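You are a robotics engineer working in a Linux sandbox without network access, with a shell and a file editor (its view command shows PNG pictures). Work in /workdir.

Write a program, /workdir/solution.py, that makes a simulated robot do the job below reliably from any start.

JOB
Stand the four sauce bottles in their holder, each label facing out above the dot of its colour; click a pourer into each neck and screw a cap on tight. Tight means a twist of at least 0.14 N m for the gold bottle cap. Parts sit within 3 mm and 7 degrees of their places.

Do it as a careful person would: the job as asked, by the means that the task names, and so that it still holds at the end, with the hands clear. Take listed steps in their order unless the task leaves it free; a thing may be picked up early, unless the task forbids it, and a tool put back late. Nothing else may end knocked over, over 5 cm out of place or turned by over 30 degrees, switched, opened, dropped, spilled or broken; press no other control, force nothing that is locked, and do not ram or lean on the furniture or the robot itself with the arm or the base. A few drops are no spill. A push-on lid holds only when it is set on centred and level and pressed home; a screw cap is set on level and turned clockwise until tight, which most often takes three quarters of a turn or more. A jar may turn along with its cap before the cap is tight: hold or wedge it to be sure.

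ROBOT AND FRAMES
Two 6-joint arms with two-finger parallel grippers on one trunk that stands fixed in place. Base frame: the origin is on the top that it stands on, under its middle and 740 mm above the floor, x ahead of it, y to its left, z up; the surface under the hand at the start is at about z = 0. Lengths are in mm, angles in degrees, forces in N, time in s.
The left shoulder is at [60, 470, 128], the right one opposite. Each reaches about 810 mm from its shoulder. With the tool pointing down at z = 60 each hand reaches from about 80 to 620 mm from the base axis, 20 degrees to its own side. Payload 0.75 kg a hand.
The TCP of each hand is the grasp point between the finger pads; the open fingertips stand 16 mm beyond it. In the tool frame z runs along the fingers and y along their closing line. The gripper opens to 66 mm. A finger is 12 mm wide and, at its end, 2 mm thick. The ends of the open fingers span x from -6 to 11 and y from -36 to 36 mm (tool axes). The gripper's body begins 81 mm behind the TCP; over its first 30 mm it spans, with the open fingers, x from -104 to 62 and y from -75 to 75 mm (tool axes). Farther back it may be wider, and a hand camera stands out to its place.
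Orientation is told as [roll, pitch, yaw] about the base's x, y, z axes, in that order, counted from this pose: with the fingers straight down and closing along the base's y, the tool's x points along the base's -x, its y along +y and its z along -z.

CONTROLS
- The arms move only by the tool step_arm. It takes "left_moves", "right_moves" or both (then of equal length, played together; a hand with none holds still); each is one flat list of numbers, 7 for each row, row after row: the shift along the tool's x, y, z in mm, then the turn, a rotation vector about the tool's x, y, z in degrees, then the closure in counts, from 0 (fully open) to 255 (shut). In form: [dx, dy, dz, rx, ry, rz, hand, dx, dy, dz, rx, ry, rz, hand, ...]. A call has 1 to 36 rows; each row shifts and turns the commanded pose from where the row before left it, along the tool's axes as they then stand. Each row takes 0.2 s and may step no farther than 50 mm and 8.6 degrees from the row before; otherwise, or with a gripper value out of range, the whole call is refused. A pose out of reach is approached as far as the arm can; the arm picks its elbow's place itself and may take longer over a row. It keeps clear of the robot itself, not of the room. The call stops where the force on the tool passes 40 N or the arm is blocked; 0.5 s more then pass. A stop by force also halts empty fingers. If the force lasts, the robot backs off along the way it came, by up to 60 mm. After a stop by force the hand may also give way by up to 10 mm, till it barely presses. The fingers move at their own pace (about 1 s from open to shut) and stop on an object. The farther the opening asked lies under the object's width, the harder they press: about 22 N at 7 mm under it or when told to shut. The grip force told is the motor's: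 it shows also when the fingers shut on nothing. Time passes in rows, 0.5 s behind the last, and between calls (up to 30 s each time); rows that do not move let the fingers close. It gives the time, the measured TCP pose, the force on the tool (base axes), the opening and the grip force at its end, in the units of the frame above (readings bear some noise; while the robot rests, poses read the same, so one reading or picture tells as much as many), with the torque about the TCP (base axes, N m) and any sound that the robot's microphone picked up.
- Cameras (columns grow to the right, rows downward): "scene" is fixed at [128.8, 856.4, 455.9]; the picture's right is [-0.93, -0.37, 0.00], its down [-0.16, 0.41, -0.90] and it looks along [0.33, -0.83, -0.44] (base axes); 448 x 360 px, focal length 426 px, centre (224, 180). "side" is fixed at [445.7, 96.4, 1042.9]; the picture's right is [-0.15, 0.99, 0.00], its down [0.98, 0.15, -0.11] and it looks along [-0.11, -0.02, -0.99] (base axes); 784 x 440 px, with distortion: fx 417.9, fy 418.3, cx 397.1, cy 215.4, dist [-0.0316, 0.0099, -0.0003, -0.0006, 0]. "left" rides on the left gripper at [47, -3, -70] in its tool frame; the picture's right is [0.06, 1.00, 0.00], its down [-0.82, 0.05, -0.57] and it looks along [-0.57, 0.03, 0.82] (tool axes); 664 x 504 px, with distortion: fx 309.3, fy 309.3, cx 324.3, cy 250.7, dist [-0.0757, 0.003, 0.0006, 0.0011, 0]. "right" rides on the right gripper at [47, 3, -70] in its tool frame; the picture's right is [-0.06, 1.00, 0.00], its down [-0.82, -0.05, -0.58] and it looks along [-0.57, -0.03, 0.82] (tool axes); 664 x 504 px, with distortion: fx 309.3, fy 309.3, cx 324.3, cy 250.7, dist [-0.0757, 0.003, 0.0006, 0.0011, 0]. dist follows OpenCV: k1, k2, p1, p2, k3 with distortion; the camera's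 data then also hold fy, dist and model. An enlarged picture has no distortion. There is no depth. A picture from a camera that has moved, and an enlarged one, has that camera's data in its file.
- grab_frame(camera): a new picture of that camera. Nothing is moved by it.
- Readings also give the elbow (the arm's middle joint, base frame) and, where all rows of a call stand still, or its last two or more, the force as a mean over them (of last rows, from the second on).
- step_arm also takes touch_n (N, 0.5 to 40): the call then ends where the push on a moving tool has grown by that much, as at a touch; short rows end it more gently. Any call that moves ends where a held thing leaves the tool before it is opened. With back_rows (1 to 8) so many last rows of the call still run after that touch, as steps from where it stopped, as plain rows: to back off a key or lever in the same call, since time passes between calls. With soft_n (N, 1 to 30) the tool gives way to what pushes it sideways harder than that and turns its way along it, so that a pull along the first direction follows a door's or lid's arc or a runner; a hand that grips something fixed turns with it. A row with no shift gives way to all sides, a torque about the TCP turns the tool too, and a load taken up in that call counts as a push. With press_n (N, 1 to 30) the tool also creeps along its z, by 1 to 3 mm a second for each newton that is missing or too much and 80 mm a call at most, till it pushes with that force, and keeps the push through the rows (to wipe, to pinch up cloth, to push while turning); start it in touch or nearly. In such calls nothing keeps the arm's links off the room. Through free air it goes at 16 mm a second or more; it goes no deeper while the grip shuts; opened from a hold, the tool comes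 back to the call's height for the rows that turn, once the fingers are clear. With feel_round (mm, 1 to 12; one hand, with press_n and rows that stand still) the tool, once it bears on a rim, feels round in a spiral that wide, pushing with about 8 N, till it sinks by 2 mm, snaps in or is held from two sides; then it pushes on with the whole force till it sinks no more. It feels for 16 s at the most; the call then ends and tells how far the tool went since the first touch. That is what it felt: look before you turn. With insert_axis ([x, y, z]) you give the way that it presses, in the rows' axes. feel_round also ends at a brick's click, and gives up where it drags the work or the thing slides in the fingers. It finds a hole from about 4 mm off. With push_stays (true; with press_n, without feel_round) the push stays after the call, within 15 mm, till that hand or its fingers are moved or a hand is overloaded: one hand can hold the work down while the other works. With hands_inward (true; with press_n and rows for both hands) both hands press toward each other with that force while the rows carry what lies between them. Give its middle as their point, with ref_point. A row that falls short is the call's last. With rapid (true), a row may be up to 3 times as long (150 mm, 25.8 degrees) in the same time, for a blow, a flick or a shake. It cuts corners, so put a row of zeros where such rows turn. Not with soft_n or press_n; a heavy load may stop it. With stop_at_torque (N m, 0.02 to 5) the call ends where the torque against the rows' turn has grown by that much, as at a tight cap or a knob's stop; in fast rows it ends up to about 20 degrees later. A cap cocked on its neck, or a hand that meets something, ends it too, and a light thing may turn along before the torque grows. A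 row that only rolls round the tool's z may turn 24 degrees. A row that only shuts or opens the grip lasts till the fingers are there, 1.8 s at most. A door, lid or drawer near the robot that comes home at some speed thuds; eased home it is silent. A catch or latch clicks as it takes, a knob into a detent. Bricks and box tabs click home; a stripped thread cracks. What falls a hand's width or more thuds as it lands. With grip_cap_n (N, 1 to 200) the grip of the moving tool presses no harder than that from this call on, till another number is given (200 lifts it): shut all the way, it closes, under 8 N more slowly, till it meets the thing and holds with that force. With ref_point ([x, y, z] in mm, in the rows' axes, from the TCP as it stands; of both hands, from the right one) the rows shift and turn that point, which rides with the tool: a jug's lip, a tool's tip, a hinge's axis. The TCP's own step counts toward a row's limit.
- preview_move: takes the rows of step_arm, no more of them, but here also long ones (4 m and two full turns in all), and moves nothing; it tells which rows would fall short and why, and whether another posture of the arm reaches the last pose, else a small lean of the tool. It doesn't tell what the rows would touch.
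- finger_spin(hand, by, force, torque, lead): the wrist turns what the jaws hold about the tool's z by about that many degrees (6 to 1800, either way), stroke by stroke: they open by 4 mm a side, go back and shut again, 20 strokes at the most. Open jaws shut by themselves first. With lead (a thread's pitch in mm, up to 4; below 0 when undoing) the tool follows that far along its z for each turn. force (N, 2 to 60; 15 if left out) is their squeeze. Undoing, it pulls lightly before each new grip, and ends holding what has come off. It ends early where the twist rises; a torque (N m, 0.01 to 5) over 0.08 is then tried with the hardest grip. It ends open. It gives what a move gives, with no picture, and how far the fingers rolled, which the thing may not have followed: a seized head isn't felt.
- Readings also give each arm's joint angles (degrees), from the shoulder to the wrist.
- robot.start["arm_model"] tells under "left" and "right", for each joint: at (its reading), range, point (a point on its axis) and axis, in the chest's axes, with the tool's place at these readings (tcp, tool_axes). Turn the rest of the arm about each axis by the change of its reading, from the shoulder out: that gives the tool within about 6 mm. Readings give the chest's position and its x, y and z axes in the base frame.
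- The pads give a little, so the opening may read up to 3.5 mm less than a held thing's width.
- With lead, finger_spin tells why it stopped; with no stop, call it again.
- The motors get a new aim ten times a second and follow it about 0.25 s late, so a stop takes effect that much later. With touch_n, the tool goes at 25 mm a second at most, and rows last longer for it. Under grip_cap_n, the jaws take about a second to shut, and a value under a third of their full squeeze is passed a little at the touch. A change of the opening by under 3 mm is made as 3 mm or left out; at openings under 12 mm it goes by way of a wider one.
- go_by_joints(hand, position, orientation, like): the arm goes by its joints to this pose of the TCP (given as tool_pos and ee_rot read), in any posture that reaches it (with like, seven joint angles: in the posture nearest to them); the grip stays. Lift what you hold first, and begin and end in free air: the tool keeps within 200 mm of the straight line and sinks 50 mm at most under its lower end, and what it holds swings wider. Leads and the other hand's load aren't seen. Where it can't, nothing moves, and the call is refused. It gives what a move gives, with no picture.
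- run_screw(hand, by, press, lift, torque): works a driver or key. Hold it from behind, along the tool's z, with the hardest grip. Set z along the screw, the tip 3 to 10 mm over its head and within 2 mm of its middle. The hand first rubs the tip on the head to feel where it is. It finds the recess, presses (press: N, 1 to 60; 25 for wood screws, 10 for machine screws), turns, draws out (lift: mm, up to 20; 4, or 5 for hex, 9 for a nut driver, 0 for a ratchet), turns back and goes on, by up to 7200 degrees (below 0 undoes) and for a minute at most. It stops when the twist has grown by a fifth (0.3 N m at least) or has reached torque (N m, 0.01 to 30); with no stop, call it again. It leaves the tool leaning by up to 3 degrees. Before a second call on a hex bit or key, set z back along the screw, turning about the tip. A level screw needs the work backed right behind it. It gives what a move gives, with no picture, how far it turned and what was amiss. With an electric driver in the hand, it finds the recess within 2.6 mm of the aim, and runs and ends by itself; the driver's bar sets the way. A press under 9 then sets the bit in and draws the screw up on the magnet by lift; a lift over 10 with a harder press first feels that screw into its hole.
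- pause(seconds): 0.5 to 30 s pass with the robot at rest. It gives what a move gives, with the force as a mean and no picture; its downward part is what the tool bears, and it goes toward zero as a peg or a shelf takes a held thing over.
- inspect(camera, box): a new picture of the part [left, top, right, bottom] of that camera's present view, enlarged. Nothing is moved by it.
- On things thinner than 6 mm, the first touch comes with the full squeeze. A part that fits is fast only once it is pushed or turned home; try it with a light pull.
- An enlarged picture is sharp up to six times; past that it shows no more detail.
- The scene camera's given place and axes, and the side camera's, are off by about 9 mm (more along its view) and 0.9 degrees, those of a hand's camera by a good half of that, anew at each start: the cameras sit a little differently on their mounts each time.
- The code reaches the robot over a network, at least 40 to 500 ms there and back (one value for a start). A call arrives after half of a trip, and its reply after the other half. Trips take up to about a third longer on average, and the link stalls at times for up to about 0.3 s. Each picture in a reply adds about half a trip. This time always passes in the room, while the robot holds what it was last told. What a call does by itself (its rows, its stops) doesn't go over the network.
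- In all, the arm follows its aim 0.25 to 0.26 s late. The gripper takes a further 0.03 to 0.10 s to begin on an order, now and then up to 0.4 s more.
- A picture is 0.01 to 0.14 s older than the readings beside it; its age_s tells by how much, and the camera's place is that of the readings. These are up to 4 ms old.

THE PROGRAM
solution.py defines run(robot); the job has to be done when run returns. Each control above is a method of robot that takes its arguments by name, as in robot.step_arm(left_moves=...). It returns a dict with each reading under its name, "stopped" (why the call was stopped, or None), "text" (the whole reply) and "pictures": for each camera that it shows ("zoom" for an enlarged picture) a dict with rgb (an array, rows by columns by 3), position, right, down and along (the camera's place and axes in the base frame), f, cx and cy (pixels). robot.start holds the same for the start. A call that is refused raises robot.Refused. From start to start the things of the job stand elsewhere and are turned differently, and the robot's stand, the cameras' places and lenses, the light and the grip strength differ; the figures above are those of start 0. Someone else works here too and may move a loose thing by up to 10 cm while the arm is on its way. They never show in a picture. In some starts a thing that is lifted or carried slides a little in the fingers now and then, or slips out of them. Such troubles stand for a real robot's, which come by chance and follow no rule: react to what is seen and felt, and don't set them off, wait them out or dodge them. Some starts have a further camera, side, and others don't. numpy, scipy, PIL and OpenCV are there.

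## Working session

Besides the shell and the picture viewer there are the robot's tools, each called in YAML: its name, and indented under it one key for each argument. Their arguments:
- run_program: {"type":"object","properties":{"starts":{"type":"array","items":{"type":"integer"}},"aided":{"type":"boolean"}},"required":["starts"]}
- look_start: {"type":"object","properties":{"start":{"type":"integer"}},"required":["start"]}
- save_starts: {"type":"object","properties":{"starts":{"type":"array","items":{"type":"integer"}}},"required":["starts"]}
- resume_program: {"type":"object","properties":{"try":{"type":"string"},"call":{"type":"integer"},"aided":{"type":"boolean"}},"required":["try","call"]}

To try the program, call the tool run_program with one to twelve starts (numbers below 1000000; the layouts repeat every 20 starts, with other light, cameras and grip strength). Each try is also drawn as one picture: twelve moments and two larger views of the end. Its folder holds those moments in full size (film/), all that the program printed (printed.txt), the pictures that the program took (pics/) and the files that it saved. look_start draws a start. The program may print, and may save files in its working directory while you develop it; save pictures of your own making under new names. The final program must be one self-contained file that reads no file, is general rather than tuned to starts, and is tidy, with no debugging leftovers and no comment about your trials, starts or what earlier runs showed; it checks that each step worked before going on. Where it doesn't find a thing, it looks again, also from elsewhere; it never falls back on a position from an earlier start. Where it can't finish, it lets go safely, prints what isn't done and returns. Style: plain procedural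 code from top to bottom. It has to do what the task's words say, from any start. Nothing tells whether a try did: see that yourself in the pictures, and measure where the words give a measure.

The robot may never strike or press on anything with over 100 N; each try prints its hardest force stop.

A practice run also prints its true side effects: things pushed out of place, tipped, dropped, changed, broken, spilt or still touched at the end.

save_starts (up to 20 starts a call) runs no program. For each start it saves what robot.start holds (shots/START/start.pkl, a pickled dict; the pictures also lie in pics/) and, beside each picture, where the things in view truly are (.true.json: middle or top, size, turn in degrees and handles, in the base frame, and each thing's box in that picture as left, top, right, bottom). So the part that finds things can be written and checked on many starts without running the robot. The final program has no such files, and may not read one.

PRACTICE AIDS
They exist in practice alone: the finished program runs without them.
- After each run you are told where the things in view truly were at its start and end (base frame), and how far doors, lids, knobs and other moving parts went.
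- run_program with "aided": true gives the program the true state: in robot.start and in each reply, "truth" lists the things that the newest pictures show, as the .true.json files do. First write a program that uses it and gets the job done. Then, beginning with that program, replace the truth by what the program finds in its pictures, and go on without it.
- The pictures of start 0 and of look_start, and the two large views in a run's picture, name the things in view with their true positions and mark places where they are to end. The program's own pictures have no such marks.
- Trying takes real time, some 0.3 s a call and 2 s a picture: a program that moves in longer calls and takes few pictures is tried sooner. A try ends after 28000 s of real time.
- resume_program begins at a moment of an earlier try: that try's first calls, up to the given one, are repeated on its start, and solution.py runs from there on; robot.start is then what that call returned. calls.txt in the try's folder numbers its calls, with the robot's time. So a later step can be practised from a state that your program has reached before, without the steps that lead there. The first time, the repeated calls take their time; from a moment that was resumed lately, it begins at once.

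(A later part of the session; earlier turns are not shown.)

```bash
cd /workdir && cat src/b_pic.py src/c_move.py
```

```text
# ---------------------------------------------------------------- pictures

def camera_axes(picture):
    u, _, vt = np.linalg.svd(np.column_stack([picture['right'], picture['down'], picture['along']]))
    return u @ vt


def make_view(arm, picture):
    """A hand camera's picture, with colours relative to the table's."""
    view = Record(arm=arm, q=arm.q.copy(), f=np.array([picture['f'], picture.get('fy', picture['f'])]),
                  centre=np.array([picture['cx'], picture['cy']]) - .5,
                  dist=np.array(picture.get('dist', np.zeros(5)), float))
    rgb = cv2.GaussianBlur(picture['rgb'].astype('f4'), (0, 0), .7) + 8
    red, blue = tints(rgb)
    if arm.table is None:
        green = (red < -.06) & (blue < -.05) & (blue > -.45) & (rgb[..., 1] > 45)
        arm.table = np.array([np.median(red[green]), 0, np.median(blue[green])], 'f4')
    table = np.hypot(red - arm.table[0], blue - arm.table[2]) < .08
    level = np.median(rgb[..., 1][table]) if table.mean() > .02 else np.median(rgb[..., 1])
    view.rgb = rgb / (level * np.exp(arm.table))
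    place_view(view)
    return view


def place_view(view):
    p, R = tool_pose(view.arm, view.q)
    view.p, view.R = p + R @ view.arm.mount[0], R @ view.arm.mount[1]


def tints(rgb):
    return np.log(rgb[..., 0] / rgb[..., 1]), np.log(rgb[..., 2] / rgb[..., 1])


def to_pixels(view, local):
    """Pixels of points that are given in the camera's axes."""
    depth = np.maximum(local[..., 2], 1e-3)
    x, y = local[..., 0] / depth, local[..., 1] / depth
    r2 = np.minimum(x * x + y * y, 4)
    k1, k2, p1, p2, k3 = view.dist
    radial = 1 + r2 * (k1 + r2 * (k2 + r2 * k3))
    bent = [x * radial + 2 * p1 * x * y + p2 * (r2 + 2 * x * x), y * radial + p1 * (r2 + 2 * y * y) + 2 * p2 * x * y]
    return np.stack(bent, -1) * view.f + view.centre


def project(view, points):
    return to_pixels(view, (points - view.p) @ view.R)


def sample(image, pixels):
    """The image at a two-dimensional array of pixels; NaN outside."""
    return cv2.remap(image, np.clip(pixels, -9, 9999).astype('f4'), None, cv2.INTER_LINEAR,
                     borderMode=cv2.BORDER_CONSTANT, borderValue=(np.nan,) * 3)


def is_table(rgb):
    return (np.hypot(*tints(rgb)) < .13) & (rgb[..., 1] > .4) & (rgb[..., 1] < 1.5)


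def is_wood(rgb):
    red, blue = tints(rgb)
    return (red > .22) & (red < .95) & (blue > -.7) & (blue < 0) & (rgb[..., 1] > .2)


def is_white(rgb):
    red, blue = tints(rgb)
    return (red > .05) & (red < .5) & (blue > .03) & (blue < .5) & (rgb[..., 1] > 1.1)


def is_gold(rgb):
    red, blue = tints(rgb)
    return (red > .05) & (blue < -.3)


def is_anything(rgb):
    return rgb[..., 1] > 0


def is_dark(rgb):
    return rgb[..., 1] < .8


def redder(inner, outer):
    return inner[..., 0] - inner[..., 1] - outer[..., 0] + outer[..., 1]


def brighter(inner, outer):
    return inner[..., 1] - outer[..., 1]


def darker(inner, outer):
    return outer[..., 1] - inner[..., 1]


# ---------------------------------------------------------------- fitting outlines

def line(start, end, count, look):
    """Outline points along a line; seen from the camera, the inside lies on its left."""
    start, end = np.array(start, float), np.array(end, float)
    points = start + np.outer(.06 + .88 * (np.arange(count) + .5) / count, end - start)
    return points, np.tile(unit(end - start), (count, 1)), look


def edge_frames(view, points, tangents):
    pixels = project(view, points)
    along = unit(project(view, points + tangents) - pixels)
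    return pixels, along, np.column_stack([-along[:, 1], along[:, 0]])


def find_edges(view, points, tangents, look, width):
    """Seek an edge within width pixels of each point; gives its pixel (NaN if none) and normal.

    look holds a measure of the contrast across the edge and a test for either side.
    """
    contrast, inside, outside = look
    pixels, along, normal = edge_frames(view, points, tangents)
    steps = np.arange(-width - 2, width + 2.1, .5)
    across = pixels[:, None] + normal[:, None] * steps[:, None]
    profile = sum(sample(view.rgb, across + along[:, None] * k) for k in (-1, 0, 1)) / 3
    fall = contrast(profile[:, 2:-4], profile[:, 4:-2])
    before, here, after = fall[:, :-2], fall[:, 1:-1], fall[:, 2:]
    good = (here >= before) & (here >= after) & (here > .04) & inside(profile[:, :-8]) & outside(profile[:, 8:])
    pick = np.arange(len(points)), np.where(good, here, 0).argmax(1)
    shift = steps[4:-4][pick[1]] + .25 * (before - after)[pick] / ((before - 2 * here + after)[pick] - 1e-9)
    return pixels + normal * np.where(good[pick], shift, np.nan)[:, None], normal


def fit_outline(view, outline, p, R, spread, widths):
    """Move a model from the pose p, R until its outline lies on the view's edges.

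    spread tells how far it may shift and turn along its own axes. Gives None if too little is seen.
    """
    x, prior = np.zeros(6), np.diag(1 / np.maximum(spread, 1e-5) ** 2)
    for width in widths:
        at, axes = p + R @ x[:3], R @ turn(x[3:])
        parts = [part for part in outline(axes.T @ (view.p - at)) if len(part[0])]
        found = [find_edges(view, at + a @ axes.T, t @ axes.T, look, width) for a, t, look in parts]
        points, pixels, normal = (np.vstack(items) for items in (list(zip(*parts))[0], *zip(*found)))
        seen = np.isfinite(pixels[:, 0])
        if seen.sum() < 8:
            return None
        points, pixels, normal = points[seen], pixels[seen], normal[seen]

        def misses(x):
            return ((project(view, p + (x[:3] + points @ turn(x[3:]).T) @ R.T) - pixels) * normal).sum(1)

        for _ in range(4):
            miss = misses(x)
            slope = np.array([misses(x + step) - miss for step in np.eye(6) * 1e-4]).T * 1e4
            weighted = slope.T * 4 / (1 + (6 * miss / width) ** 2)
            x = x - np.linalg.solve(weighted @ slope + prior, weighted @ miss + prior @ x)
    close = abs(misses(x)) < .35 * widths[-1]
    return Record(p=p + R @ x[:3], R=R @ turn(x[3:]), view=view, count=close.sum(), share=close.sum() / len(seen),
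                  points=points[close], pixels=pixels[close], normal=normal[close])


HOLDER_HALF = np.array([155., 37.])
HOLDER_TOP = 32.
POCKETS = (-111., -37., 37., 111.)
POCKET_HALF = 22.3
POCKET_FLOOR = 10.


def sides(half_x, half_y, x=0.):
    """The sides of a rectangle, counterclockwise: start, end and outward direction."""
    corners = np.array([[x - half_x, -half_y, 0], [x + half_x, -half_y, 0], [x + half_x, half_y, 0], [x - half_x, half_y, 0]])
    return [(a, b, np.cross(unit(b - a), UP)) for a, b in zip(corners, np.roll(corners, -1, 0))]


def holder_outline(eye):
    rim, crease, parts = (redder, is_wood, is_table), (brighter, is_wood, is_wood), []
    for a, b, out in sides(*HOLDER_HALF):
        count, facing = int(np.linalg.norm(b - a) / 5), (eye - a) @ out / eye[2]
        parts.append(line(a + UP * HOLDER_TOP * (facing < 0), b + UP * HOLDER_TOP * (facing < 0), count, rim))
        if facing > .15:
            parts.append(line(a + UP * HOLDER_TOP, b + UP * HOLDER_TOP, count, crease))
    for x in POCKETS:
        for a, b, out in sides(POCKET_HALF, POCKET_HALF, x):
            facing = (a - eye) @ out / eye[2]
            if .18 < facing < 1.5:
                parts.append(line(b + UP * 30, a + UP * 30, 8, crease))
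                points, tangents, _ = line(a + UP * POCKET_FLOOR, b + UP * POCKET_FLOOR, 8, crease)
                mouth = points + (eye - points) * 22 / eye[2]
                open_to_view = abs((mouth - (a + b) / 2) @ tangents[0]) < POCKET_HALF - 3
                parts.append((points[open_to_view], tangents[open_to_view], crease))
    return parts


def finger_outline(eye):
    """The edges of the open fingertips in the tool's axes."""
    look, parts = (darker, is_dark, is_anything), []
    for s in (-1, 1):
        near, far, outer = np.array([8., 33.2 * s, 16]), np.array([-1.7, 33.2 * s, 16]), np.array([8., 35.1 * s, 16])
        rise_far, rise_outer = np.array([-.29, .06 * s, -1]), np.array([.27, .2 * s, -1])
        for a, b in ((outer + 16 * rise_outer, outer + 3 * rise_outer), (near + [-1.5, 0, 0], far + [1.5, 0, 0]),
                     (far + 4 * rise_far, far + 30 * rise_far)):
            parts.append(line(*(a, b)[::s], 9, look))
    return parts


# ---------------------------------------------------------------- maps of the table

CELL = 3.
GRID = np.stack([*np.meshgrid(np.arange(-30, 790, CELL), np.arange(-640, 640, CELL), indexing='ij')], -1)
GRID = np.dstack([GRID, np.zeros(GRID.shape[:2])])


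def from_above(view, height, grid=GRID):
    """The view laid onto the level plane at this height, one pixel to a cell of the grid."""
    return sample(view.rgb, project(view, grid + UP * height))


def stencil(size, cell, yaw=0.):
    """The coordinates of the cells round a middle one, along turned axes."""
    x, y = (np.indices((2 * size + 1,) * 2) - size) * cell
    return x * np.cos(yaw) + y * np.sin(yaw), y * np.cos(yaw) - x * np.sin(yaw)


def stands_out(plan, inner, outer):
    """For each cell, the plan's mean under one stencil less its mean under the rest of another."""
    kernel = inner / inner.sum() - (outer & ~inner) / max((outer & ~inner).sum(), 1)
    return cv2.filter2D(plan.astype('f4'), -1, kernel.astype('f4'), borderType=cv2.BORDER_CONSTANT)


def votes(views, height, test, grid=GRID):
    """For each cell at this height, the share of the views in which it passes a colour test."""
    plans = np.array([from_above(view, height, grid) for view in views])
    return test(plans).sum(0) / np.maximum(np.isfinite(plans[..., 1]).sum(0), 1)


def spot_holder(views, doubt=1., least=90):
    """Seek a wooden bar with table all round; gives its fit in each view that shows at least so many edge points.

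    doubt scales how far the views may err in height and tilt.
    """
    grid, best = GRID[::2, ::2], (.8 if len(views) == 1 else .5, None, None)
    wood = votes(views, HOLDER_TOP - 8, is_wood, grid) - votes(views, HOLDER_TOP - 8, is_table, grid)
    for yaw in np.arange(0, 180, 5) * DEG:
        x, y = stencil(32, 2 * CELL, yaw)
        score = stands_out(wood, *((abs(x) < HOLDER_HALF[0] + rim) & (abs(y) < HOLDER_HALF[1] + rim) for rim in (0, 24)))
        if score.max() > best[0]:
            best = score.max(), grid.reshape(-1, 3)[score.argmax()], yaw
    if best[1] is None:
        return []
    spread = [30, 30, 20 * doubt, .1 * doubt, .1 * doubt, .1]
    fits = [fit_outline(view, holder_outline, best[1], about_z(best[2]), spread, (12, 8, 6, 4, 3, 2, 2)) for view in views]
    return [fit for fit in fits if fit and fit.count > least and fit.share > least / 260]


# ---------------------------------------------------------------- calibration

def spot_fingers(arm, views):
    """The fingertips' edges in a blend of views, where they alone stay dark."""
    blend = Record(**vars(views[0]))
    blend.rgb = np.minimum(np.percentile([view.rgb for view in views], 75, axis=0), 1).astype('f4')
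    blend.p, blend.R = arm.given_mount
    points, tangents = (np.vstack(items) for items in list(zip(*finger_outline(None)))[:2])
    inward = unit(np.cross(unit(blend.p - points), tangents))
    shifts = np.array(list(product(np.arange(-21, 22, 1.5), np.arange(-15, 16, 1.5), np.arange(-18, 19, 3.))))
    inside, outside = (sample(blend.rgb, project(blend, shifts[:, None] + points + inward * s)) for s in (1.2, -1.2))
    shift = shifts[np.nansum((outside - inside)[..., 1], 1).argmax()]
    fit = fit_outline(blend, finger_outline, shift, np.eye(3), [5, 5, 8, .01, .01, .01], (8, 6, 4, 3, 2))
    return fit if fit and fit.share > .6 else None


def adjust_arms(arms, fits, fingers):
    """Find the joint and camera errors that bring all fits of the holder into one pose.

    Gives the holder's place and yaw.
    """
    yaw = bearing(max(fits, key=lambda fit: fit.count).R[:, 0])
    place = np.median([fit.p for fit in fits], 0)
    flips = [about_z(np.pi * (fit.R[:, 0] @ heading(yaw) < 0)) for fit in fits]
    spread = np.r_[np.array([1.5, .6, .6, 4, 3, 4, .5, .5, .5]) * DEG, 7, 7, 7, 4, 4, 3]

    def misses(x):
        for arm, own in zip(arms, x[3:].reshape(2, -1) * spread):
            arm.joint_errors, arm.foot_error = own[:6], own[12:]
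            arm.mount = arm.given_mount[0] + own[9:12], turn(own[6:9]) @ arm.given_mount[1]
        at, axes, result = np.r_[place[:2] + x[:2] * 50, 0], about_z(yaw + x[2] * .1), []
        for fit, flip in zip(fits, flips):
            place_view(fit.view)
            result.append(((project(fit.view, at + fit.points[::3] @ (axes @ flip).T) - fit.pixels[::3]) * fit.normal[::3]).sum(1))
        for arm, fit in zip(arms, fingers):
            if fit:
                fit.view.p, fit.view.R = arm.mount
                result.append(((project(fit.view, fit.points) - fit.pixels) * fit.normal).sum(1))
        return result

    x = np.zeros(3 + 2 * len(spread))
    for loss in ('soft_l1', 'cauchy'):
        x = least_squares(lambda x: np.concatenate(misses(x) + [x * .7]), x, loss=loss, f_scale=1.5, max_nfev=25).x
    misses(x)
    return np.r_[place[:2] + x[:2] * 50, 0], yaw + x[2] * .1


# ---------------------------------------------------------------- room

# Each kind is a stack of upright boxes: half length, half width, corner radius, top.
SHAPES = {'holder': [(155, 37, 0, 32)], 'bottle': [(21.5, 21.5, 3, 86), (16, 16, 16, 104)],
          'cap': [(16.5, 16.5, 16.5, 32)], 'pourer': [(13, 13, 13, 12), (7, 7, 7, 23)],
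          'post': [(50, 50, 50, 900)], 'shoulder': [(85, 85, 85, 200)]}
LEAFLET_HALF, LEAFLET_TOP, LEAFLET_LEAN = 210., 265., 160.
HAND_BOXES = [((-22, 25), (-75, 75), (-104, -76)), ((25, 64), (-12, 12), (-94, -66)),
              ((-122, -20), (-25, 25), (-142, -94)), ((-40, 35), (-28, 28), (-235, -104))]
HAND_BODY = np.array([point for box in HAND_BOXES for point in
                      product(*(np.linspace(low, high, 2 + int((high - low) / 26)) for low, high in box))])
TRAVEL_HEIGHT = 165.


def make_thing(kind, p, yaw=0.):
    return Record(kind=kind, p=np.array(p, float), yaw=yaw, faces=np.zeros(4), tint=None)


def hand_points(opening):
    rise, across, out, side = np.array(list(product((0, 10, 22, 36, 50, 65, 82), (-1, 0, 1), (0, 1), (-1, 1)))).T
    width = opening / 2 + np.where(out, 2 + np.minimum(.39 * rise, 26), .06 * rise)
    return np.vstack([HAND_BODY, np.column_stack([3 + across * np.minimum(5 + .28 * rise, 26), side * width, 16 - rise])])


def gap_to(thing, points):
    """How far each point is from a thing."""
    x, y, z = ((points - thing.p) @ about_z(thing.yaw)).T
    if thing.kind == 'leaflet':
        face = (z * LEAFLET_LEAN - x * LEAFLET_TOP) / np.hypot(LEAFLET_LEAN, LEAFLET_TOP)
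        return np.max([abs(y) - LEAFLET_HALF, face, z - LEAFLET_TOP], 0) - 6
    gaps = []
    for half_x, half_y, radius, top in SHAPES[thing.kind]:
        dx, dy = abs(x) - half_x + radius, abs(y) - half_y + radius
        side = np.hypot(np.maximum(dx, 0), np.maximum(dy, 0)) + np.minimum(np.maximum(dx, dy), 0) - radius
        gaps.append(np.hypot(np.maximum(side, 0), np.maximum(z - top, 0)) + np.minimum(np.maximum(side, z - top), 0))
    return np.min(gaps, 0)


def room_for(points, things):
    return min(gap_to(thing, points).min() for thing in things)


def load_points(arm):
    """Points round the foot of what the hand holds, in the tool's axes."""
    if arm.load is None:
        return np.zeros((0, 3))
    half_x, half_y = SHAPES[arm.load.kind][0][:2]
    return arm.grip.p + np.array(list(product((-half_x, 0, half_x), (-half_y, 0, half_y), (0,)))) @ arm.grip.R.T


def room_along(job, arm, path, opening, spare=()):
    """The least gap between the hand with its load and anything not spared, over a list of readings."""
    shape = np.vstack([hand_points(opening), load_points(arm)])
    points = np.vstack([p + shape @ R.T for p, R in (tool_pose(arm, q) for q in path)])
    others = [thing for thing in job.things if not any(thing is other for other in (arm.load, *spare))]
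    return room_for(points, others)


# ---------------------------------------------------------------- moving

# How far each joint's command stays ahead of its reading after a move down or up its range,
# and how that grows with each metre that the wrist is out from the shoulder.
LAG = np.array([[-.12, -.3, -.75, -.2, -.17, -.2], [.12, .55, .05, .2, .17, .2]]) * DEG
LAG_BY_REACH = np.array([[0, -4.4, 0, 0, 0, 0], [0, -1.7, 0, 0, 0, 0]]) * DEG
LAG_RANGE = np.array([.1, .9, .5, .1, .2, .1]) * DEG
FAST, SLOW = 40., 10.


def closure(opening):
    return float(np.clip(255 * (1 - opening / 66), 0, 255))


def step(arm, rows, **options):
    moves = [float(value) for row in rows for value in (*row, closure(arm.opening))]
    reply = take_readings(arm, arm.robot.step_arm(**{arm.name + '_moves': moves}, **options))
    if reply['stopped'] or 'press_n' in options or any('out of reach' in key for key in reply):
        arm.command = None
    return reply


def set_opening(arm, opening):
    arm.opening = opening
    return step(arm, np.zeros((2, 6)))


def subdivide(path, limit):
    """The same way through joint space in steps of limited size."""
    result = [path[0]]
    for a, b in zip(path, path[1:]):
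        result += list(np.linspace(a, b, 2 + int(abs(b - a).max() / limit))[1:])
    return np.array(result)


def rows_through(arm, commands, speed):
    """Rows that lead through these joint commands, starting and ending gently."""
    commands = subdivide(commands, 2 * DEG)

    def rows_between(angles):
        poses = [forward(arm, q) for q in angles]
        return np.array([[*R.T @ (p2 - p), *turn_vector(R.T @ R2) / DEG] for (p, R), (p2, R2) in zip(poses, poses[1:])])

    fine = rows_between(commands)
    cost = np.maximum(np.linalg.norm(fine[:, :3], axis=1) / speed, np.linalg.norm(fine[:, 3:], axis=1) / min(8, speed / 2))
    cost = np.r_[0, np.cumsum(cost + 1e-6)]
    shares = np.r_[.5, np.ones(int(np.ceil(max(cost[-1] - 1, 0)))), .5]
    marks = np.r_[0, np.cumsum(shares)] * cost[-1] / shares.sum()
    return rows_between(np.column_stack([np.interp(marks, cost, joint) for joint in commands.T]))


def lags(arm, q):
    reach = UPPER_ARM[0] * np.cos(q[1]) + UPPER_ARM[2] * np.sin(q[1]) + FOREARM * np.sin(q[1] + q[2])
    return LAG + LAG_BY_REACH * reach / 1000 + arm.extra_lag


def play(arm, commands, speed):
    """Send a list of joint commands that begins with the present one."""
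    rows = np.vstack([rows_through(arm, commands, speed), np.zeros((1 + (speed < FAST), 6))])
    arm.command = None if arm.command is None else commands[-1]
    for first in range(0, len(rows), 36):
        reply = step(arm, rows[first:first + 36])
        if reply['stopped']:
            raise Trouble(f'the {arm.name} arm was stopped: {reply["stopped"]}')


def present_command(arm):
    return arm.q + lags(arm, arm.q).mean(0) if arm.command is None else arm.command


def follow(arm, path, speed=FAST, free=True):
    """Lead the arm through a list of readings, each joint's command running ahead by its lag.

    A move in free air also tells how large the lags really are.
    """
    commands, last, run = [present_command(arm)], arm.q, np.zeros(6)
    for q in path:
        move = np.where(abs(q - last) > .02 * DEG, q - last, 0)
        commands.append(q + np.where(move == 0, commands[-1] - last, np.choose(move > 0, lags(arm, q))))
        commands[-1][2] = max(commands[-1][2], STRAIGHT + 16.5 * DEG)
        last, run = q, np.where(run * move < 0, 0, run) + move
    play(arm, commands, speed)
    if free and speed < FAST and arm.command is not None and last[2] > 42 * DEG:
        driven = np.array([run < -DEG, run > DEG])
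        arm.extra_lag = np.clip(arm.extra_lag + .5 * driven * (last - arm.q), -LAG_RANGE, LAG_RANGE)


def find_command(arm):
    """After a stop or a press the arm's aim is unknown; a move by joints in free air sets it anew."""
    if arm.command is None:
        command = np.clip(present_command(arm), JOINT_LOW - DEG, JOINT_HIGH + DEG)
        p, R = forward(arm, command)
        angles = Rotation.from_matrix(R @ READ_AXES).as_euler('xyz', degrees=True)
        like = np.insert(command * [-arm.side, 1, 1, -arm.side, 1, -arm.side] / DEG, 2, 0)
        take_readings(arm, arm.robot.go_by_joints(hand=arm.name, position=p.tolist(), orientation=angles.tolist(),
                                                  like=like.tolist()))
        arm.command = command


def joints_leaning(arm, p, R, most):
    """Readings for a pose, leaning the fingers outward by up to most where it is too far."""
    axis = np.cross(unit((p - arm.shoulder) * [1, 1, 0]), UP)
    for lean in np.arange(0, most + 1e-6, DEG):
        q = joints_for(arm, p, turn(axis * lean) @ R)
        if q is not None:
            return q
    return None


def straight(arm, start, end, R, most=0.):
    """Readings along a straight line, or None if part of it is out of reach."""
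    path = [joints_leaning(arm, p, R, most) for p in np.linspace(start, end, 2 + int(np.linalg.norm(end - start) / 15))]
    return None if any(q is None for q in path) else path


def rise(job, arm):
    """Go straight up till the fingers and their load clear everything on the table."""
    p, R = tool_pose(arm)
    lowest = (p + np.vstack([hand_points(66), load_points(arm)]) @ R.T)[:, 2].min()
    if lowest < TRAVEL_HEIGHT - 15:
        axis, path = np.cross(unit((p - arm.shoulder) * [1, 1, 0]), UP), []
        for height in np.linspace(0, TRAVEL_HEIGHT - lowest, 2 + int((TRAVEL_HEIGHT - lowest) / 15))[1:]:
            for lean in np.arange(30) * DEG:
                q = inverse(arm, p + UP * height - arm.foot_error, turn(axis * lean) @ R) - arm.joint_errors
                if q[2] > min(JOINT_LOW[2], arm.q[2]):
                    break
            path.append(q)
        follow(arm, path, FAST / 2)
    find_command(arm)


def travel(job, arm, path):
    """Go high up to the start of a list of readings, past the leaflet if need be, and then along it."""
    rise(job, arm)

    def drawn_in(q):
        return np.r_[q[0], -8 * DEG, 82 * DEG, 0, 100 * DEG, q[5]]

    here, there = arm.q, path[0]
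    ways = [[there], [drawn_in((here + there) / 2), there], [drawn_in(here), drawn_in(there), there]]
    rooms = [min(room_along(job, arm, subdivide([here] + way, 4 * DEG), 66), 20) for way in ways]
    way = ways[int(np.argmax(np.array(rooms) - [0, 2, 4]))]
    follow(arm, list(subdivide([here] + way, 10 * DEG)[1:]) + list(path[1:]))


def park(job, arm):
    goal = joints_for(arm, arm.shoulder + [270, 10 * arm.side, 172], downward(np.pi))
    if abs(goal - arm.q)[:3].max() > 8 * DEG:
        travel(job, arm, [goal])


def move_to(arm, p, R, speed=SLOW, free=True):
    path = straight(arm, tool_pose(arm)[0], p, R, 28 * DEG)
    if path is None:
        raise Trouble(f'a place is out of the {arm.name} arm\'s reach')
    follow(arm, path[1:], speed, free)


def trim(arm, point, target, sideways, upward):
    """Bring a point that rides with the tool to a target, within these tolerances.

    The shoulder sticks too much for small turns, so the lighter joints make them.
    """
    def place(q):
        p, R = tool_pose(arm, q)
        return p + R @ point

    for _ in range(5):
        miss = target - place(arm.q)
        if np.hypot(*miss[:2]) < sideways and abs(miss[2]) < upward or np.linalg.norm(miss) > 14:
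            break
        slopes = np.array([place(arm.q + change) - place(arm.q) for change in np.eye(6) * 1e-3]).T * 1e3
        used = [0 if abs(miss @ unit(slopes[:, 0])) > 2.5 else 3, 4] + [2] * int(abs(miss[2]) > upward)
        turns, command = np.zeros(6), present_command(arm)
        turns[used] = np.linalg.solve(slopes[:len(used), used], miss[:len(used)])
        way = np.sign(turns) * (abs(turns) * np.linalg.norm(slopes, axis=0) > .6 * sideways)
        lead = way * (arm.q + np.choose(way > 0, lags(arm, arm.q)) - command)
        play(arm, [command, command + way * (abs(turns) + np.clip(lead, 0, DEG))], SLOW)
    return target - place(arm.q)


# ---------------------------------------------------------------- looking

ALL_ROUND = np.arange(0, 360, 15) * DEG
CLEAR_RAY = np.array([-np.sin(11 * DEG), 0, np.cos(11 * DEG)])


def snap(arm):
    return make_view(arm, arm.robot.grab_frame(camera=arm.name)['pictures'][arm.name])


def hide_fingers(view, opening=66.):
    """A copy of the view with the fingers blanked out."""
    p, R = tool_pose(view.arm, view.q)
    fingers, rgb = hand_points(opening)[len(HAND_BODY):], view.rgb.copy()
    for side in (-1, 1):
        pixels = project(view, p + fingers[fingers[:, 1] * side > 0] @ R.T)
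        corners = np.vstack([pixels + rim for rim in product((-5, 5), repeat=2)]).astype('i4')
        cv2.fillConvexPoly(rgb, cv2.convexHull(corners), (np.nan,) * 3)
    return Record(**{**vars(view), 'rgb': rgb})


def snap_enlarged(arm, target, radius):
    """An enlarged picture of what lies within radius of a point."""
    given = arm.robot.start['pictures'][arm.name]
    whole = Record(arm=arm, q=arm.q, f=given['f'], centre=np.array([given['cx'], given['cy']]), dist=np.zeros(5))
    place_view(whole)
    size = np.array(given['rgb'].shape[1::-1])
    half = size / size[1] * np.clip(1.2 * radius * whole.f / ((target - whole.p) @ whole.R[:, 2]), 42, size[1] / 2)
    middle = np.clip(project(whole, target), half, size - half)
    reply = arm.robot.inspect(camera=arm.name, box=[int(edge) for edge in np.r_[middle - half, middle + half]])
    return make_view(arm, reply['pictures']['zoom'])


def make_way(job, arm):
    """Park the other arm."""
    park(job, job.arms[arm is job.arms[0]])


def in_sight(job, eye, points, spare):
    """Whether nothing on the table stands between an eye and these points."""
    rays = (points + (eye - points) * np.linspace(0, 1, 50)[:, None, None] ** 2).reshape(-1, 3)
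    return room_for(rays, [thing for thing in job.things if thing is not spare]) > 1


def look_sideways(job, target, radius, worth):
    """Take an enlarged picture of a place from the side, from wherever worth(eye) is greatest."""
    options = []
    for arm, yaw, distance in product(job.arms, ALL_ROUND, (150, 220, 320, 440)):
        eye = np.r_[(target + heading(yaw) * distance)[:2], TRAVEL_HEIGHT + 100]
        q = joints_for(arm, eye - downward(yaw) @ arm.mount[0], downward(yaw))
        if q is not None and apart(eye, arm.shoulder) > 170:
            options.append((worth(eye), abs(q - arm.q)[[0, 1, 5]] @ [.06, .03, .02], arm, q))
    for value, _, arm, q in sorted(options, key=lambda option: option[1] - option[0]):
        if value > 0 and room_along(job, arm, [q], 66) > 25:
            make_way(job, arm)
            arm.opening = 66.
            travel(job, arm, [q])
            return snap_enlarged(arm, target, radius)
    return None


def viewpoint(job, arm, target, eye, yaws):
    """Readings that put the camera at eye with the target clear of the fingers, for the first yaw that works."""
    for yaw in yaws:
        R = swing(downward(yaw) @ CLEAR_RAY, unit(target - eye)) @ downward(yaw)
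        q = joints_for(arm, eye - R @ arm.mount[0], R)
        if q is not None and q[4] > 35 * DEG and room_along(job, arm, [q], 66) > 25:
            return q
    return None


def look_down(job, arm, target, distance, yaws, aside=0., slant=0.):
    """Take a picture of a place from above, or from nearer the shoulder where that is out of reach."""
    toward = unit((arm.shoulder - target) * [1, 1, 0])
    inward = heading(-arm.side * JOINT_HIGH[0] + arm.side * np.pi / 2)
    for slope, shift in sorted(product(np.arange(slant, 1.7, .1), np.arange(0, 1, .2)), key=sum):
        eye = target + distance * unit(UP + toward * slope + np.cross(UP, toward) * aside + inward * shift)
        eye = target + (eye - target) * max(1, (TRAVEL_HEIGHT + 90 - target[2]) / (eye - target)[2])
        q = viewpoint(job, arm, target, eye, yaws)
        if q is not None:
            make_way(job, arm)
            arm.opening = 66.
            travel(job, arm, [q])
            return snap(arm)
    return None


def scan(job, aside=0.):
    """Pictures of the whole table, taken with both hands."""
    places = ((130, 330), (130, 80), (340, 80), (560, 80), (560, 380), (340, 380))
    views = [look_down(job, arm, np.array([x, y * arm.side, 0.]), 400, [np.pi + aside], aside, .35 * (x > 500))
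             for arm in job.arms for x, y in places]
    return [view for view in views if view]


def survey(job):
    """Look the table over and calibrate both arms on the holder; gives the pictures."""
    for arm in job.arms:
        find_command(arm)
    views = scan(job)
    fits = [fit for view in views for fit in spot_holder([view])]
    if not fits:
        raise Trouble('the holder was not found')
    rough = max(fits, key=lambda fit: fit.count)
    place, across = np.median([fit.p for fit in fits], 0) * [1, 1, 0], bearing(rough.R[:, 1])
    for arm in job.arms[::-1]:
        own = across + np.pi * (heading(across) @ (place - arm.shoulder) > 0)
        for distance, aside, slant, twist in ((270, -.45, 0, 0), (260, 0, .6, 0), (270, .45, 0, 0), (270, 0, 0, np.pi)):
            view = look_down(job, arm, place, distance, own + twist + np.array([0, .4, -.4, .8, -.8]), aside, slant)
            if view:
                views.append(view)
                fits += spot_holder([view])
    fingers = [spot_fingers(arm, [view for view in views if view.arm is arm]) for arm in job.arms]
    place, yaw = adjust_arms(job.arms, fits, fingers)
    for view in views:
        place_view(view)
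    job.holder = make_thing('holder', place, yaw)
    job.things.append(job.holder)
    return views
```

```bash
cd /workdir && cat src/d1_fit.py src/d2_see.py src/e_plan.py
```

```text
# ---------------------------------------------------------------- close looks

def contour(half, power, count):
    """Points round a circle (power 2) or a rounded square, with their outward directions."""
    angles = (np.arange(count) + .5) * 2 * np.pi / count
    rays = np.column_stack([np.cos(angles), np.sin(angles), 0 * angles])
    points = rays * half / (abs(rays) ** power).sum(1, keepdims=True) ** (1 / power)
    return points, unit(np.sign(rays) * abs(rays) ** (power - 1))


def circle(radius, height, count, look, eye=None):
    """A level circle, or the half of it that faces an eye."""
    points, out = contour(radius, 2, count)
    keep = np.full(count, True) if eye is None else ((eye - points) * out).sum(1) > 0
    return points[keep] + UP * height, np.cross(UP, out[keep]), look


def paler(inner, outer):
    return inner[..., 2] - outer[..., 2]


def deeper(inner, outer):
    return outer[..., 2] - inner[..., 2]


def yellower(inner, outer):
    return tints(outer)[1] - tints(inner)[1]


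def shinier(inner, outer):
    return np.maximum(inner[..., 0] - outer[..., 0], yellower(inner, outer) / 2)


PALE, DEEP, YELLOW, SHINY = ((contrast, is_anything, is_anything) for contrast in (paler, deeper, yellower, shinier))


def neck_outline(eye):
    return [circle(12.7, 104, 40, PALE), circle(9.4, 104, 30, DEEP), circle(16, 89.5, 40, PALE, eye)]


def pourer_outline(eye):
    return [circle(12.9, 11, 36, PALE), circle(3.2, 23, 20, DEEP)]


def cap_outline(eye):
    return [circle(15.7, 32, 48, SHINY), circle(16.2, 0, 40, YELLOW, eye)]


OUTLINES = {'bottle': neck_outline, 'pourer': pourer_outline, 'cap': cap_outline}
# How well an outline has to match to prove a part, and to follow one that is known to be there.
CLEAR_MATCH = {'bottle': .3, 'pourer': .7, 'cap': .55}
LEAST_MATCH = {'bottle': .24, 'pourer': .5, 'cap': .42}


def match(view, outline, places, R):
    """How well an outline lies on the view's edges at each of these places, from 0 to 1."""
    middle, scores = places.mean(0), []
    for points, tangents, (contrast, inside, outside) in outline(R.T @ (view.p - middle)):
        if len(points):
            normal = edge_frames(view, middle + points @ R.T, tangents @ R.T)[2]
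            pixels = project(view, places[:, None] + points @ R.T)
            inner, outer = sample(view.rgb, pixels - 1.5 * normal), sample(view.rgb, pixels + 1.5 * normal)
            scores.append(np.clip(contrast(inner, outer) / .25, -.5, 1) * inside(inner) * outside(outer))
    return np.nan_to_num(np.hstack(scores)).mean(1)


def seek_outline(view, outline, p, R, reach, spread):
    """Seek an outline within reach of a pose, along the pose's axes, and fit it there."""
    step = max(1., np.linalg.norm(view.p - p) / 260)
    places = p + np.array(list(product(*(np.arange(-(size // step), size // step + 1) * step for size in reach)))) @ R.T
    fit = fit_outline(view, outline, places[match(view, outline, places, R).argmax()], R, spread, (3, 2, 2))
    if fit:
        fit.score = match(view, outline, fit.p[None], fit.R)[0]
    return fit


def seek_part(view, kind, p, reach, rise=0.):
    """The fit of an upright part within reach of a place and within rise of its height, or None."""
    fit = seek_outline(view, OUTLINES[kind], p, np.eye(3), (reach, reach, rise * (rise > 3)), [3, 3, rise, 0, 0, 0])
    return fit if fit and fit.score > LEAST_MATCH[kind] else None


def bottle_yaw(views, p):
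    """The yaw of a bottle but for quarter turns: the direction that most edges round its neck take."""
    x, y = stencil(64, .5)
    yaws, counts = np.arange(180) * .5 * DEG, np.zeros(180)
    for view in views:
        plan = np.log(sample(view.rgb, project(view, p + np.dstack([x, y, 72 + 0 * x]))))
        slope_x, slope_y = np.nan_to_num(np.gradient(cv2.GaussianBlur(plan, (0, 0), 1.2), axis=(0, 1)))
        eye, keep, angle = view.p - p, np.hypot(x, y) < 30, np.arctan2(slope_y, slope_x)
        for height, radius in ((88, 16.5), (96, 15), (104, 14)):
            scale = (eye[2] - 72) / (eye[2] - height)
            keep &= np.hypot(x - eye[0] * (1 - scale), y - eye[1] * (1 - scale)) > radius * scale
        level = abs(np.cos(angle - np.arctan2(y - eye[1], x - eye[0])[..., None])) > .12
        weight = np.minimum(np.hypot(slope_x, slope_y), .08) ** 2 * keep[..., None] * level
        counts += np.bincount(np.round(angle / yaws[1]).astype(int).ravel() % 180, weight.ravel(), 180)
    return yaws[(np.exp(20 * np.cos(4 * (yaws[:, None] - yaws))) @ counts).argmax()]


# ---------------------------------------------------------------- finding the parts

def shows(view, points):
    return np.isfinite(sample(view.rgb, project(view, np.atleast_2d(points))[None])).all()


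def spot_leaflet(views):
    """The leaflet tent, by the white front of its footprint."""
    plan, best = votes(views, 2, is_white) - votes(views, 2, is_table), (.6, None, None)
    for yaw in np.arange(-45, 46, 1.5) * DEG:
        x, y = stencil(85, CELL, yaw)
        inner, outer = ((x > -rim) & (x < 100) & (abs(y) < LEAFLET_HALF + rim) for rim in (0, 18))
        score = stands_out(plan, inner & ((x < 18) | (abs(y) > LEAFLET_HALF - 18)), outer & ~inner)
        if score.max() > best[0]:
            best = score.max(), GRID.reshape(-1, 3)[score.argmax()], yaw
    return [] if best[1] is None else [make_thing('leaflet', *best[1:])]


def confirm_part(views, kind, p):
    """The part that stands near p, if one of the steepest views shows its outline."""
    top = p + UP * SHAPES[kind][-1][3]
    views = sorted((view for view in views if shows(view, top)), key=lambda view: apart(view.p, p))[:3]
    fits = [fit for fit in (seek_part(view, kind, p, 15) for view in views) if fit and fit.score > CLEAR_MATCH[kind]]
    if not fits:
        return None
    fit = max(fits, key=lambda fit: fit.score - apart(fit.view.p, p) / 1000)
    part = make_thing(kind, fit.p, bottle_yaw(views, fit.p) if kind == 'bottle' else 0.)
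    part.score = fit.score
    return part


def spot_parts(views, known):
    """The bottles, caps and pourers that stand clear of the known things, the likeliest first.

    A part is where no view sees through to the table and many views show its colour.
    """
    def solid(*heights):
        return np.min([np.clip(1 - votes(views, height, is_table) / .5, 0, 1) for height in heights], 0)

    radius = np.hypot(*stencil(16, CELL))
    plans = {'bottle': (solid(25, 50, 75), 17, 33, 45),
             'cap': (np.minimum(votes(views, 12, is_gold), votes(views, 26, is_gold)) * solid(16), 13, 22, 30),
             'pourer': (votes(views, 11, is_white) * solid(11), 11, 17, 24)}
    found = []
    for kind, (plan, core, near, far) in plans.items():
        score = stands_out(plan, radius < core, (radius > near) & (radius < far))
        peaks = (score >= cv2.dilate(score, (radius < near).astype('u1'))) & (score > .2)
        for value, p in sorted(zip(score[peaks], GRID[peaks]), key=lambda peak: -peak[0]):
            part = room_for(p[None] + 5 * UP, known + found) > core * .6 and confirm_part(views, kind, p)
            if part and room_for(part.p[None] + 5 * UP, known + found) > core * .6:
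                part.score *= value
                found.append(part)
    return sorted(found, key=lambda part: -part.score)


# ---------------------------------------------------------------- colours and labels

COLOURS = ('brown', 'red', 'yellow', 'blue')
# Red and blue tint of each colour: for the sauce against the table, for the dot against the wood.
SAUCE_TINTS = np.array([[.45, -.05], [1.1, .15], [.35, -1.35], [.15, .5]])
DOT_TINTS = np.array([[.04, .16], [.7, .4], [-.05, -.8], [-.5, .9]])


def sharpness(job, eye, point, out, spare):
    """How well an upright face at this point shows from an eye, in pixels for each mm of its height."""
    return 309 * max((eye - point) @ out, 0) / np.sum((eye - point) ** 2) * in_sight(job, eye, point[None], spare)


def read_dots(job, views):
    """Turn the holder's yaw so that its dots are on its -y side, and give each slot its colour."""
    holder, R = job.holder, about_z(job.holder.yaw)
    patch = np.array(list(product((-3, 0, 3, -20, -17, 17, 20), (0,), (-2, 0, 2)))) @ R.T
    seen = np.full((2, 4, 3), np.nan)
    for (face, side), k in product(enumerate((-1, 1)), range(4)):
        dot = holder.p + R @ [-side * POCKETS[k], side * HOLDER_HALF[1], 16]

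        def worth(eye):
            return sharpness(job, eye, dot, R[:, 1] * side, holder)

        def quality(view):
            return worth(view.p) * view.f[0] / 309 * shows(view, dot + patch)

        if max(map(quality, views)) < .2 and not (face and np.nanmax(abs(seen[0]), initial=0) > .5):
            views = views + [view for view in [look_sideways(job, dot, 110, worth)] if view]
        view = max(views, key=quality)
        if quality(view) > .12:
            colours = np.log(sample(view.rgb, project(view, dot + patch)[None])[0])
            seen[face, k] = np.median(colours[:9], 0) - np.median(colours[9:], 0)
    face = np.nansum(np.linalg.norm(seen, axis=2) - .2, 1).argmax()
    dots = seen[face][:, ::2] - seen[face][:, 1:2]
    order = min(permutations(range(4)), key=lambda order: np.nansum((dots - DOT_TINTS[list(order)]) ** 2))
    holder.yaw += np.pi * face
    job.slots = [Record(x=x, colour=colour, parts={}, done=[]) for x, colour in zip(POCKETS, order)]


def bottle_faces(bottle):
    """The middle and the outward direction of each face, beginning with its -y side."""
    return [(bottle.p + out * 21.5 + UP * 53, out) for out in (heading(bottle.yaw + k * np.pi / 2) for k in (-1, 0, 1, 2))]


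def weigh_faces(job, view, bottle):
    """Add to each face what this view tells for its bearing the label: lines of print, or none."""
    down, across = stencil(50, .5)
    for k, (middle, out) in enumerate(bottle_faces(bottle)):
        if sharpness(job, view.p, middle, out, bottle) > .2:
            face = sample(view.rgb, project(view, middle - UP * down[..., None] + np.cross(UP, out) * across[..., None]))
            fine, coarse = (cv2.GaussianBlur(face[:, 32:69, 1].mean(1), (1, 0), 0, sigmaY=size).ravel() for size in (1.5, 4))
            bottle.faces[k] += np.nan_to_num(np.clip(np.log10(np.std((fine - coarse)[12:-8]) / .018), -.6, .6))


def sauce_tint(view, p):
    """The red and blue tint of the most colourful part of a bottle."""
    across = unit(np.cross(UP, view.p - p))
    points = p + np.array([across * side + UP * height for side, height in product(range(-14, 15, 2), range(20, 72, 2))])
    tint = np.column_stack(tints(sample(view.rgb, project(view, points)[None])[0]))
    strength = np.linalg.norm(tint, axis=1)
    return np.median(tint[strength >= np.nanpercentile(strength, 75)], 0)


def label_is_known(bottle):
    return np.diff(np.sort(bottle.faces))[-1] > .3


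def read_label(job, bottle):
    """Look at a bottle from the side till it is clear which face bears the label, as far as it can be seen there.

    The bottle's yaw is then turned to put the label on its -y side.
    """
    eyes, misses = [], 0

    def worth(eye):
        shown = [sharpness(job, eye, middle, out, bottle) for (middle, out), weight
                 in zip(bottle_faces(bottle), bottle.faces) if weight > bottle.faces.max() - .2]
        return sum(min(value, .5) for value in shown if value > .25) * all(apart(eye, old) > 70 for old in eyes)

    while not label_is_known(bottle) and len(eyes) < 5:
        view = look_sideways(job, bottle.p + UP * 55, 68, worth)
        if view is None:
            break
        eyes.append(view.p)
        fit = seek_part(view, 'bottle', bottle.p, 14)
        misses += fit is None
        if misses == 2:
            raise Lost('a bottle is not where it was')
        if fit:
            bottle.p, bottle.tint = fit.p, sauce_tint(view, fit.p)
            bottle.yaw += wrap(bottle_yaw([view], fit.p) - bottle.yaw, np.pi / 2)
            weigh_faces(job, view, bottle)
    face = bottle.faces.argmax()
    bottle.yaw, bottle.faces = bottle.yaw + face * np.pi / 2, np.roll(bottle.faces, -face)


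# ---------------------------------------------------------------- planning grips

# For each kind: the fingertips' height above its foot, its place along the tool's x, its width there,
# the opening to come down with, and how far above the grip the first and the last look are taken.
HOLDS = {'bottle': Record(height=50, ahead=3., width=43, opening=57, far=110, near=62),
         'cap': Record(height=13, ahead=1., width=32, opening=52, far=110, near=32),
         'pourer': Record(height=14, ahead=2.5, width=12.5, opening=34, far=110, near=28),
         'holder': Record(height=16, ahead=3., width=29.4, opening=46, far=130, near=40)}
LEANS = np.array(sorted(range(-49, 50, 7), key=abs)) * DEG
# The height of each part's foot when it is in its place.
SEATS = {'bottle': POCKET_FLOOR, 'pourer': 105., 'cap': 100.}
UPRIGHT_REACH = 550.


def make_grip(kind, lean=0., quarter=0, along=0.):
    """A way to hold a thing, told as the pose of its foot in the tool's axes."""
    hold, R = HOLDS[kind], downward(quarter * np.pi / 2, lean)
    return Record(p=[hold.ahead, 0, 11] - R.T @ [along, 0, hold.height * (1 + abs(np.sin(lean)) / 5) + 5], R=R.T)


def hand_pose(grip, p, yaw):
    """Where the tool is when the thing that it holds stands at p, turned by yaw."""
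    R = about_z(yaw) @ grip.R.T
    return p - R @ grip.p, R


def way_down(arm, grip, p, yaw, back=0.):
    """Readings from travelling height down to back short of a grip, or None if that is out of reach."""
    at, R = hand_pose(grip, p, yaw)
    if joints_for(arm, at, R) is None:
        return None
    end = at - R[:, 2] * back
    lowest = (end + np.vstack([hand_points(66), load_points(arm)]) @ R.T)[:, 2].min()
    return straight(arm, end + UP * max(TRAVEL_HEIGHT - lowest, 1), end, R, 28 * DEG)


def rate_grip(job, arm, kind, grip, p, yaw, spare):
    """What it costs to have the hand at this grip; infinite if it cannot be there."""
    at, R = hand_pose(grip, p, yaw)
    q, hold = joints_for(arm, at, R), HOLDS[kind]
    if q is None or abs(q[5]) > JOINT_HIGH[5] - 8 * DEG or joints_for(arm, at + UP * 25, R) is None:
        return np.inf
    ways = way_down(arm, grip, p, yaw), way_down(arm, grip, p, yaw, hold.far)
    if ways[0] is None or ways[1] is None:
        return np.inf
    approach = subdivide([ways[1][-1], q], 3 * DEG)
    room = min(room_along(job, arm, [*ways[0], *approach], hold.opening, spare), room_along(job, arm, ways[1], 66, spare),
               (at + HAND_BODY @ R.T)[:, 2].min() - 10)
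    limits = np.minimum(q - JOINT_LOW, JOINT_HIGH - q)[[0, 2, 4]].min()
    failures = sum(abs(q - old).max() < 20 * DEG for old in arm.failed)
    return np.inf if room < 1 else 60 / min(room, 30) + abs(q[5]) / 2 + 6 / (1 + limits / DEG) + 2 * failures


def best_yaw(job, arm, kind, grip, p, spare):
    return min((rate_grip(job, arm, kind, grip, p, yaw, spare), yaw) for yaw in ALL_ROUND)


def ways_to_pick(job, arm, thing, lean):
    """The ways for an arm to take a thing with this lean, the cheapest first."""
    if apart(thing.p, arm.shoulder) > 610 + WRIST_TO_TCP * abs(np.sin(lean)):
        return []
    quarters, yaws = (range(4), [thing.yaw]) if thing.kind == 'bottle' else ([0], ALL_ROUND)
    ways = [Record(arm=arm, thing=thing, grip=make_grip(thing.kind, lean, quarter), yaw=yaw)
            for quarter, yaw in product(quarters, yaws)]
    for way in ways:
        way.cost = rate_grip(job, arm, thing.kind, way.grip, thing.p, way.yaw, [thing])
    return sorted((way for way in ways if way.cost < np.inf), key=lambda way: way.cost)


def slack(arm, points):
    """How far places lie inside the part of the table over which the arm can point straight down."""
    x, y = np.moveaxis((points - arm.shoulder - arm.foot_error)[..., :2], -1, 0)
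    distance, waist = np.hypot(x, y), abs(np.arctan2(y, x) - arm.joint_errors[0])
    return np.min([UPRIGHT_REACH - distance, (JOINT_HIGH[0] - waist) * distance, distance - 190], 0)


def slot_place(job, slot, kind):
    return job.holder.p + heading(job.holder.yaw) * slot.x + UP * SEATS[kind]


def arms_for(job, slot):
    """The arms that can work at a slot, leaving out one that is at full stretch if the other is not."""
    slacks = np.array([slack(arm, slot_place(job, slot, 'cap')) for arm in job.arms])
    return [arm for arm, own in zip(job.arms, slacks) if own >= min(slacks.max(), 20)]


def plan_direct(job, thing, slot):
    """The cheapest way to take a part from straight above and bring it to a slot, or None."""
    ways = [way for arm in arms_for(job, slot) for way in ways_to_pick(job, arm, thing, 0.)]
    if thing.kind == 'bottle':
        for way in ways:
            way.cost += rate_grip(job, way.arm, 'bottle', way.grip, slot_place(job, slot, 'bottle'), job.holder.yaw, [thing]) / 3
    return min((way for way in ways if way.cost < np.inf), key=lambda way: way.cost, default=None)


def free_spots(job, thing, takers):
    """Clear places on the table for a thing, in reach of one of the takers, and how far from ideal each is."""
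    spots = GRID[::5, ::5].reshape(-1, 3)
    gaps = np.min([gap_to(other, spots + UP * 10) for other in job.things if other is not thing], 0)
    slacks = np.max([slack(taker, spots) for taker in takers], 0)
    keep = (gaps > 42) & (slacks > 0) & (spots[:, 0] > 130) & (spots[:, 0] < 500) & (abs(spots[:, 1]) < 420)
    return spots[keep], (2 * np.maximum(75 - gaps, 0) + np.maximum(25 - slacks, 0))[keep]


def plan_spot(job, arm, thing, grip, spots, flaws):
    """The best of these spots to set a thing down on with this grip, and its yaw there; or None."""
    distances = np.linalg.norm((spots - arm.shoulder)[:, :2], axis=1)
    span = 580 + WRIST_TO_TCP * np.hypot(*grip.R[2, :2])
    flaws = flaws + np.maximum(distances - span + 60, 0) + np.linalg.norm(spots - thing.p, axis=1) / 10
    order = [k for k in np.argsort(flaws) if distances[k] < span and abs(bearing(spots[k] - arm.shoulder)) < 72 * DEG]
    for k in order[:60:4]:
        cost, yaw = best_yaw(job, arm, thing.kind, grip, spots[k], [thing])
        if cost < 9:
            return spots[k], yaw
    return None


def plan_relay(job, thing, takers):
    """A way to take a thing, and a spot and yaw to set it down at for one of the takers."""
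    spots, flaws = free_spots(job, thing, takers)
    elsewhere = np.linalg.norm(spots - thing.p, axis=1) > 35
    ways = [(way.cost + 7 * abs(lean), way) for lean, arm in product(LEANS, job.arms)
            for way in ways_to_pick(job, arm, thing, lean)[:1]]
    for _, way in sorted(ways, key=lambda item: item[0]):
        found = plan_spot(job, way.arm, thing, way.grip, spots[elsewhere], flaws[elsewhere])
        if found:
            return way, *found
    return None


def plan_holder(job):
    """Where the holder should stand so that a hand can turn over each slot, as near as may be to where it is.

    Gives the holder at a few points of its way there, or nothing if it may stay.
    """
    holder = job.holder
    moves = np.array(list(product(np.arange(-140, 141, 5), np.arange(-140, 141, 5), np.arange(-45, 46, 3) * DEG)))
    along = np.column_stack([np.cos(holder.yaw + moves[:, 2]), np.sin(holder.yaw + moves[:, 2]), 0 * moves[:, 2]])
    slots = (holder.p + moves * [1, 1, 0])[:, None] + along[:, None] * np.array(POCKETS)[:, None]
    fixed = [thing for thing in job.things if thing.kind in ('post', 'leaflet')]
    slacks = np.min([np.max([slack(arm, slots) for arm in job.arms], 0)]
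                    + [gap_to(thing, slots.reshape(-1, 3) + UP * height).reshape(-1, 4) - need
                       for thing in fixed for height, need in ((20, 35), (215, 100))], (0, 2))
    size = np.hypot(np.hypot(*moves.T[:2]) / 45, moves[:, 2] / (27 * DEG))
    if slacks[size.argmin()] > 7:
        return []
    costs = size + 2 * np.maximum(size - 1, 0) + np.maximum(22 - slacks, 0) / 15 + 100 * (slacks < 12)
    best = (np.inf,)
    for k in np.argsort(costs)[:400]:
        way = [make_thing('holder', holder.p + moves[k] * [share, share, 0], holder.yaw + moves[k, 2] * share)
               for share in (.2, .4, .6, .8, 1)]
        best = min(best, (costs[k] + .4 * len(in_the_way(job, way)), k, way))
    return best[2]


def in_the_way(job, way):
    """The loose parts that the holder would brush on its way."""
    return [thing for thing in job.things if thing.kind in SEATS
            and room_for(thing.p[None] + 10 * UP, way) < SHAPES[thing.kind][0][0] * 1.3 + 4
            and room_for(thing.p[None] + 10 * UP, way) < gap_to(job.holder, thing.p[None] + 10 * UP)[0] - 1]


def plan_holder_grip(job, goal):
    """A way to take the holder by a wall between two pockets and carry it to its goal, or None."""
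    ways = []
    for arm, lean, quarter, along in product(job.arms, LEANS[:7], (1, 3), (0, -74, 74)):
        grip = make_grip('holder', lean, quarter, along)
        cost = sum(rate_grip(job, arm, 'holder', grip, at.p, at.yaw, [job.holder]) for at in (job.holder, goal))
        rolls = [inverse(arm, *hand_pose(grip, at.p, at.yaw))[5] for at in (job.holder, goal)]
        if cost < np.inf and abs(rolls[0] - rolls[1]) < np.pi:
            ways.append(Record(arm=arm, thing=job.holder, grip=grip, yaw=job.holder.yaw, cost=cost + abs(lean) * 20 + abs(along) / 30))
    return min(ways, key=lambda way: way.cost, default=None)
```

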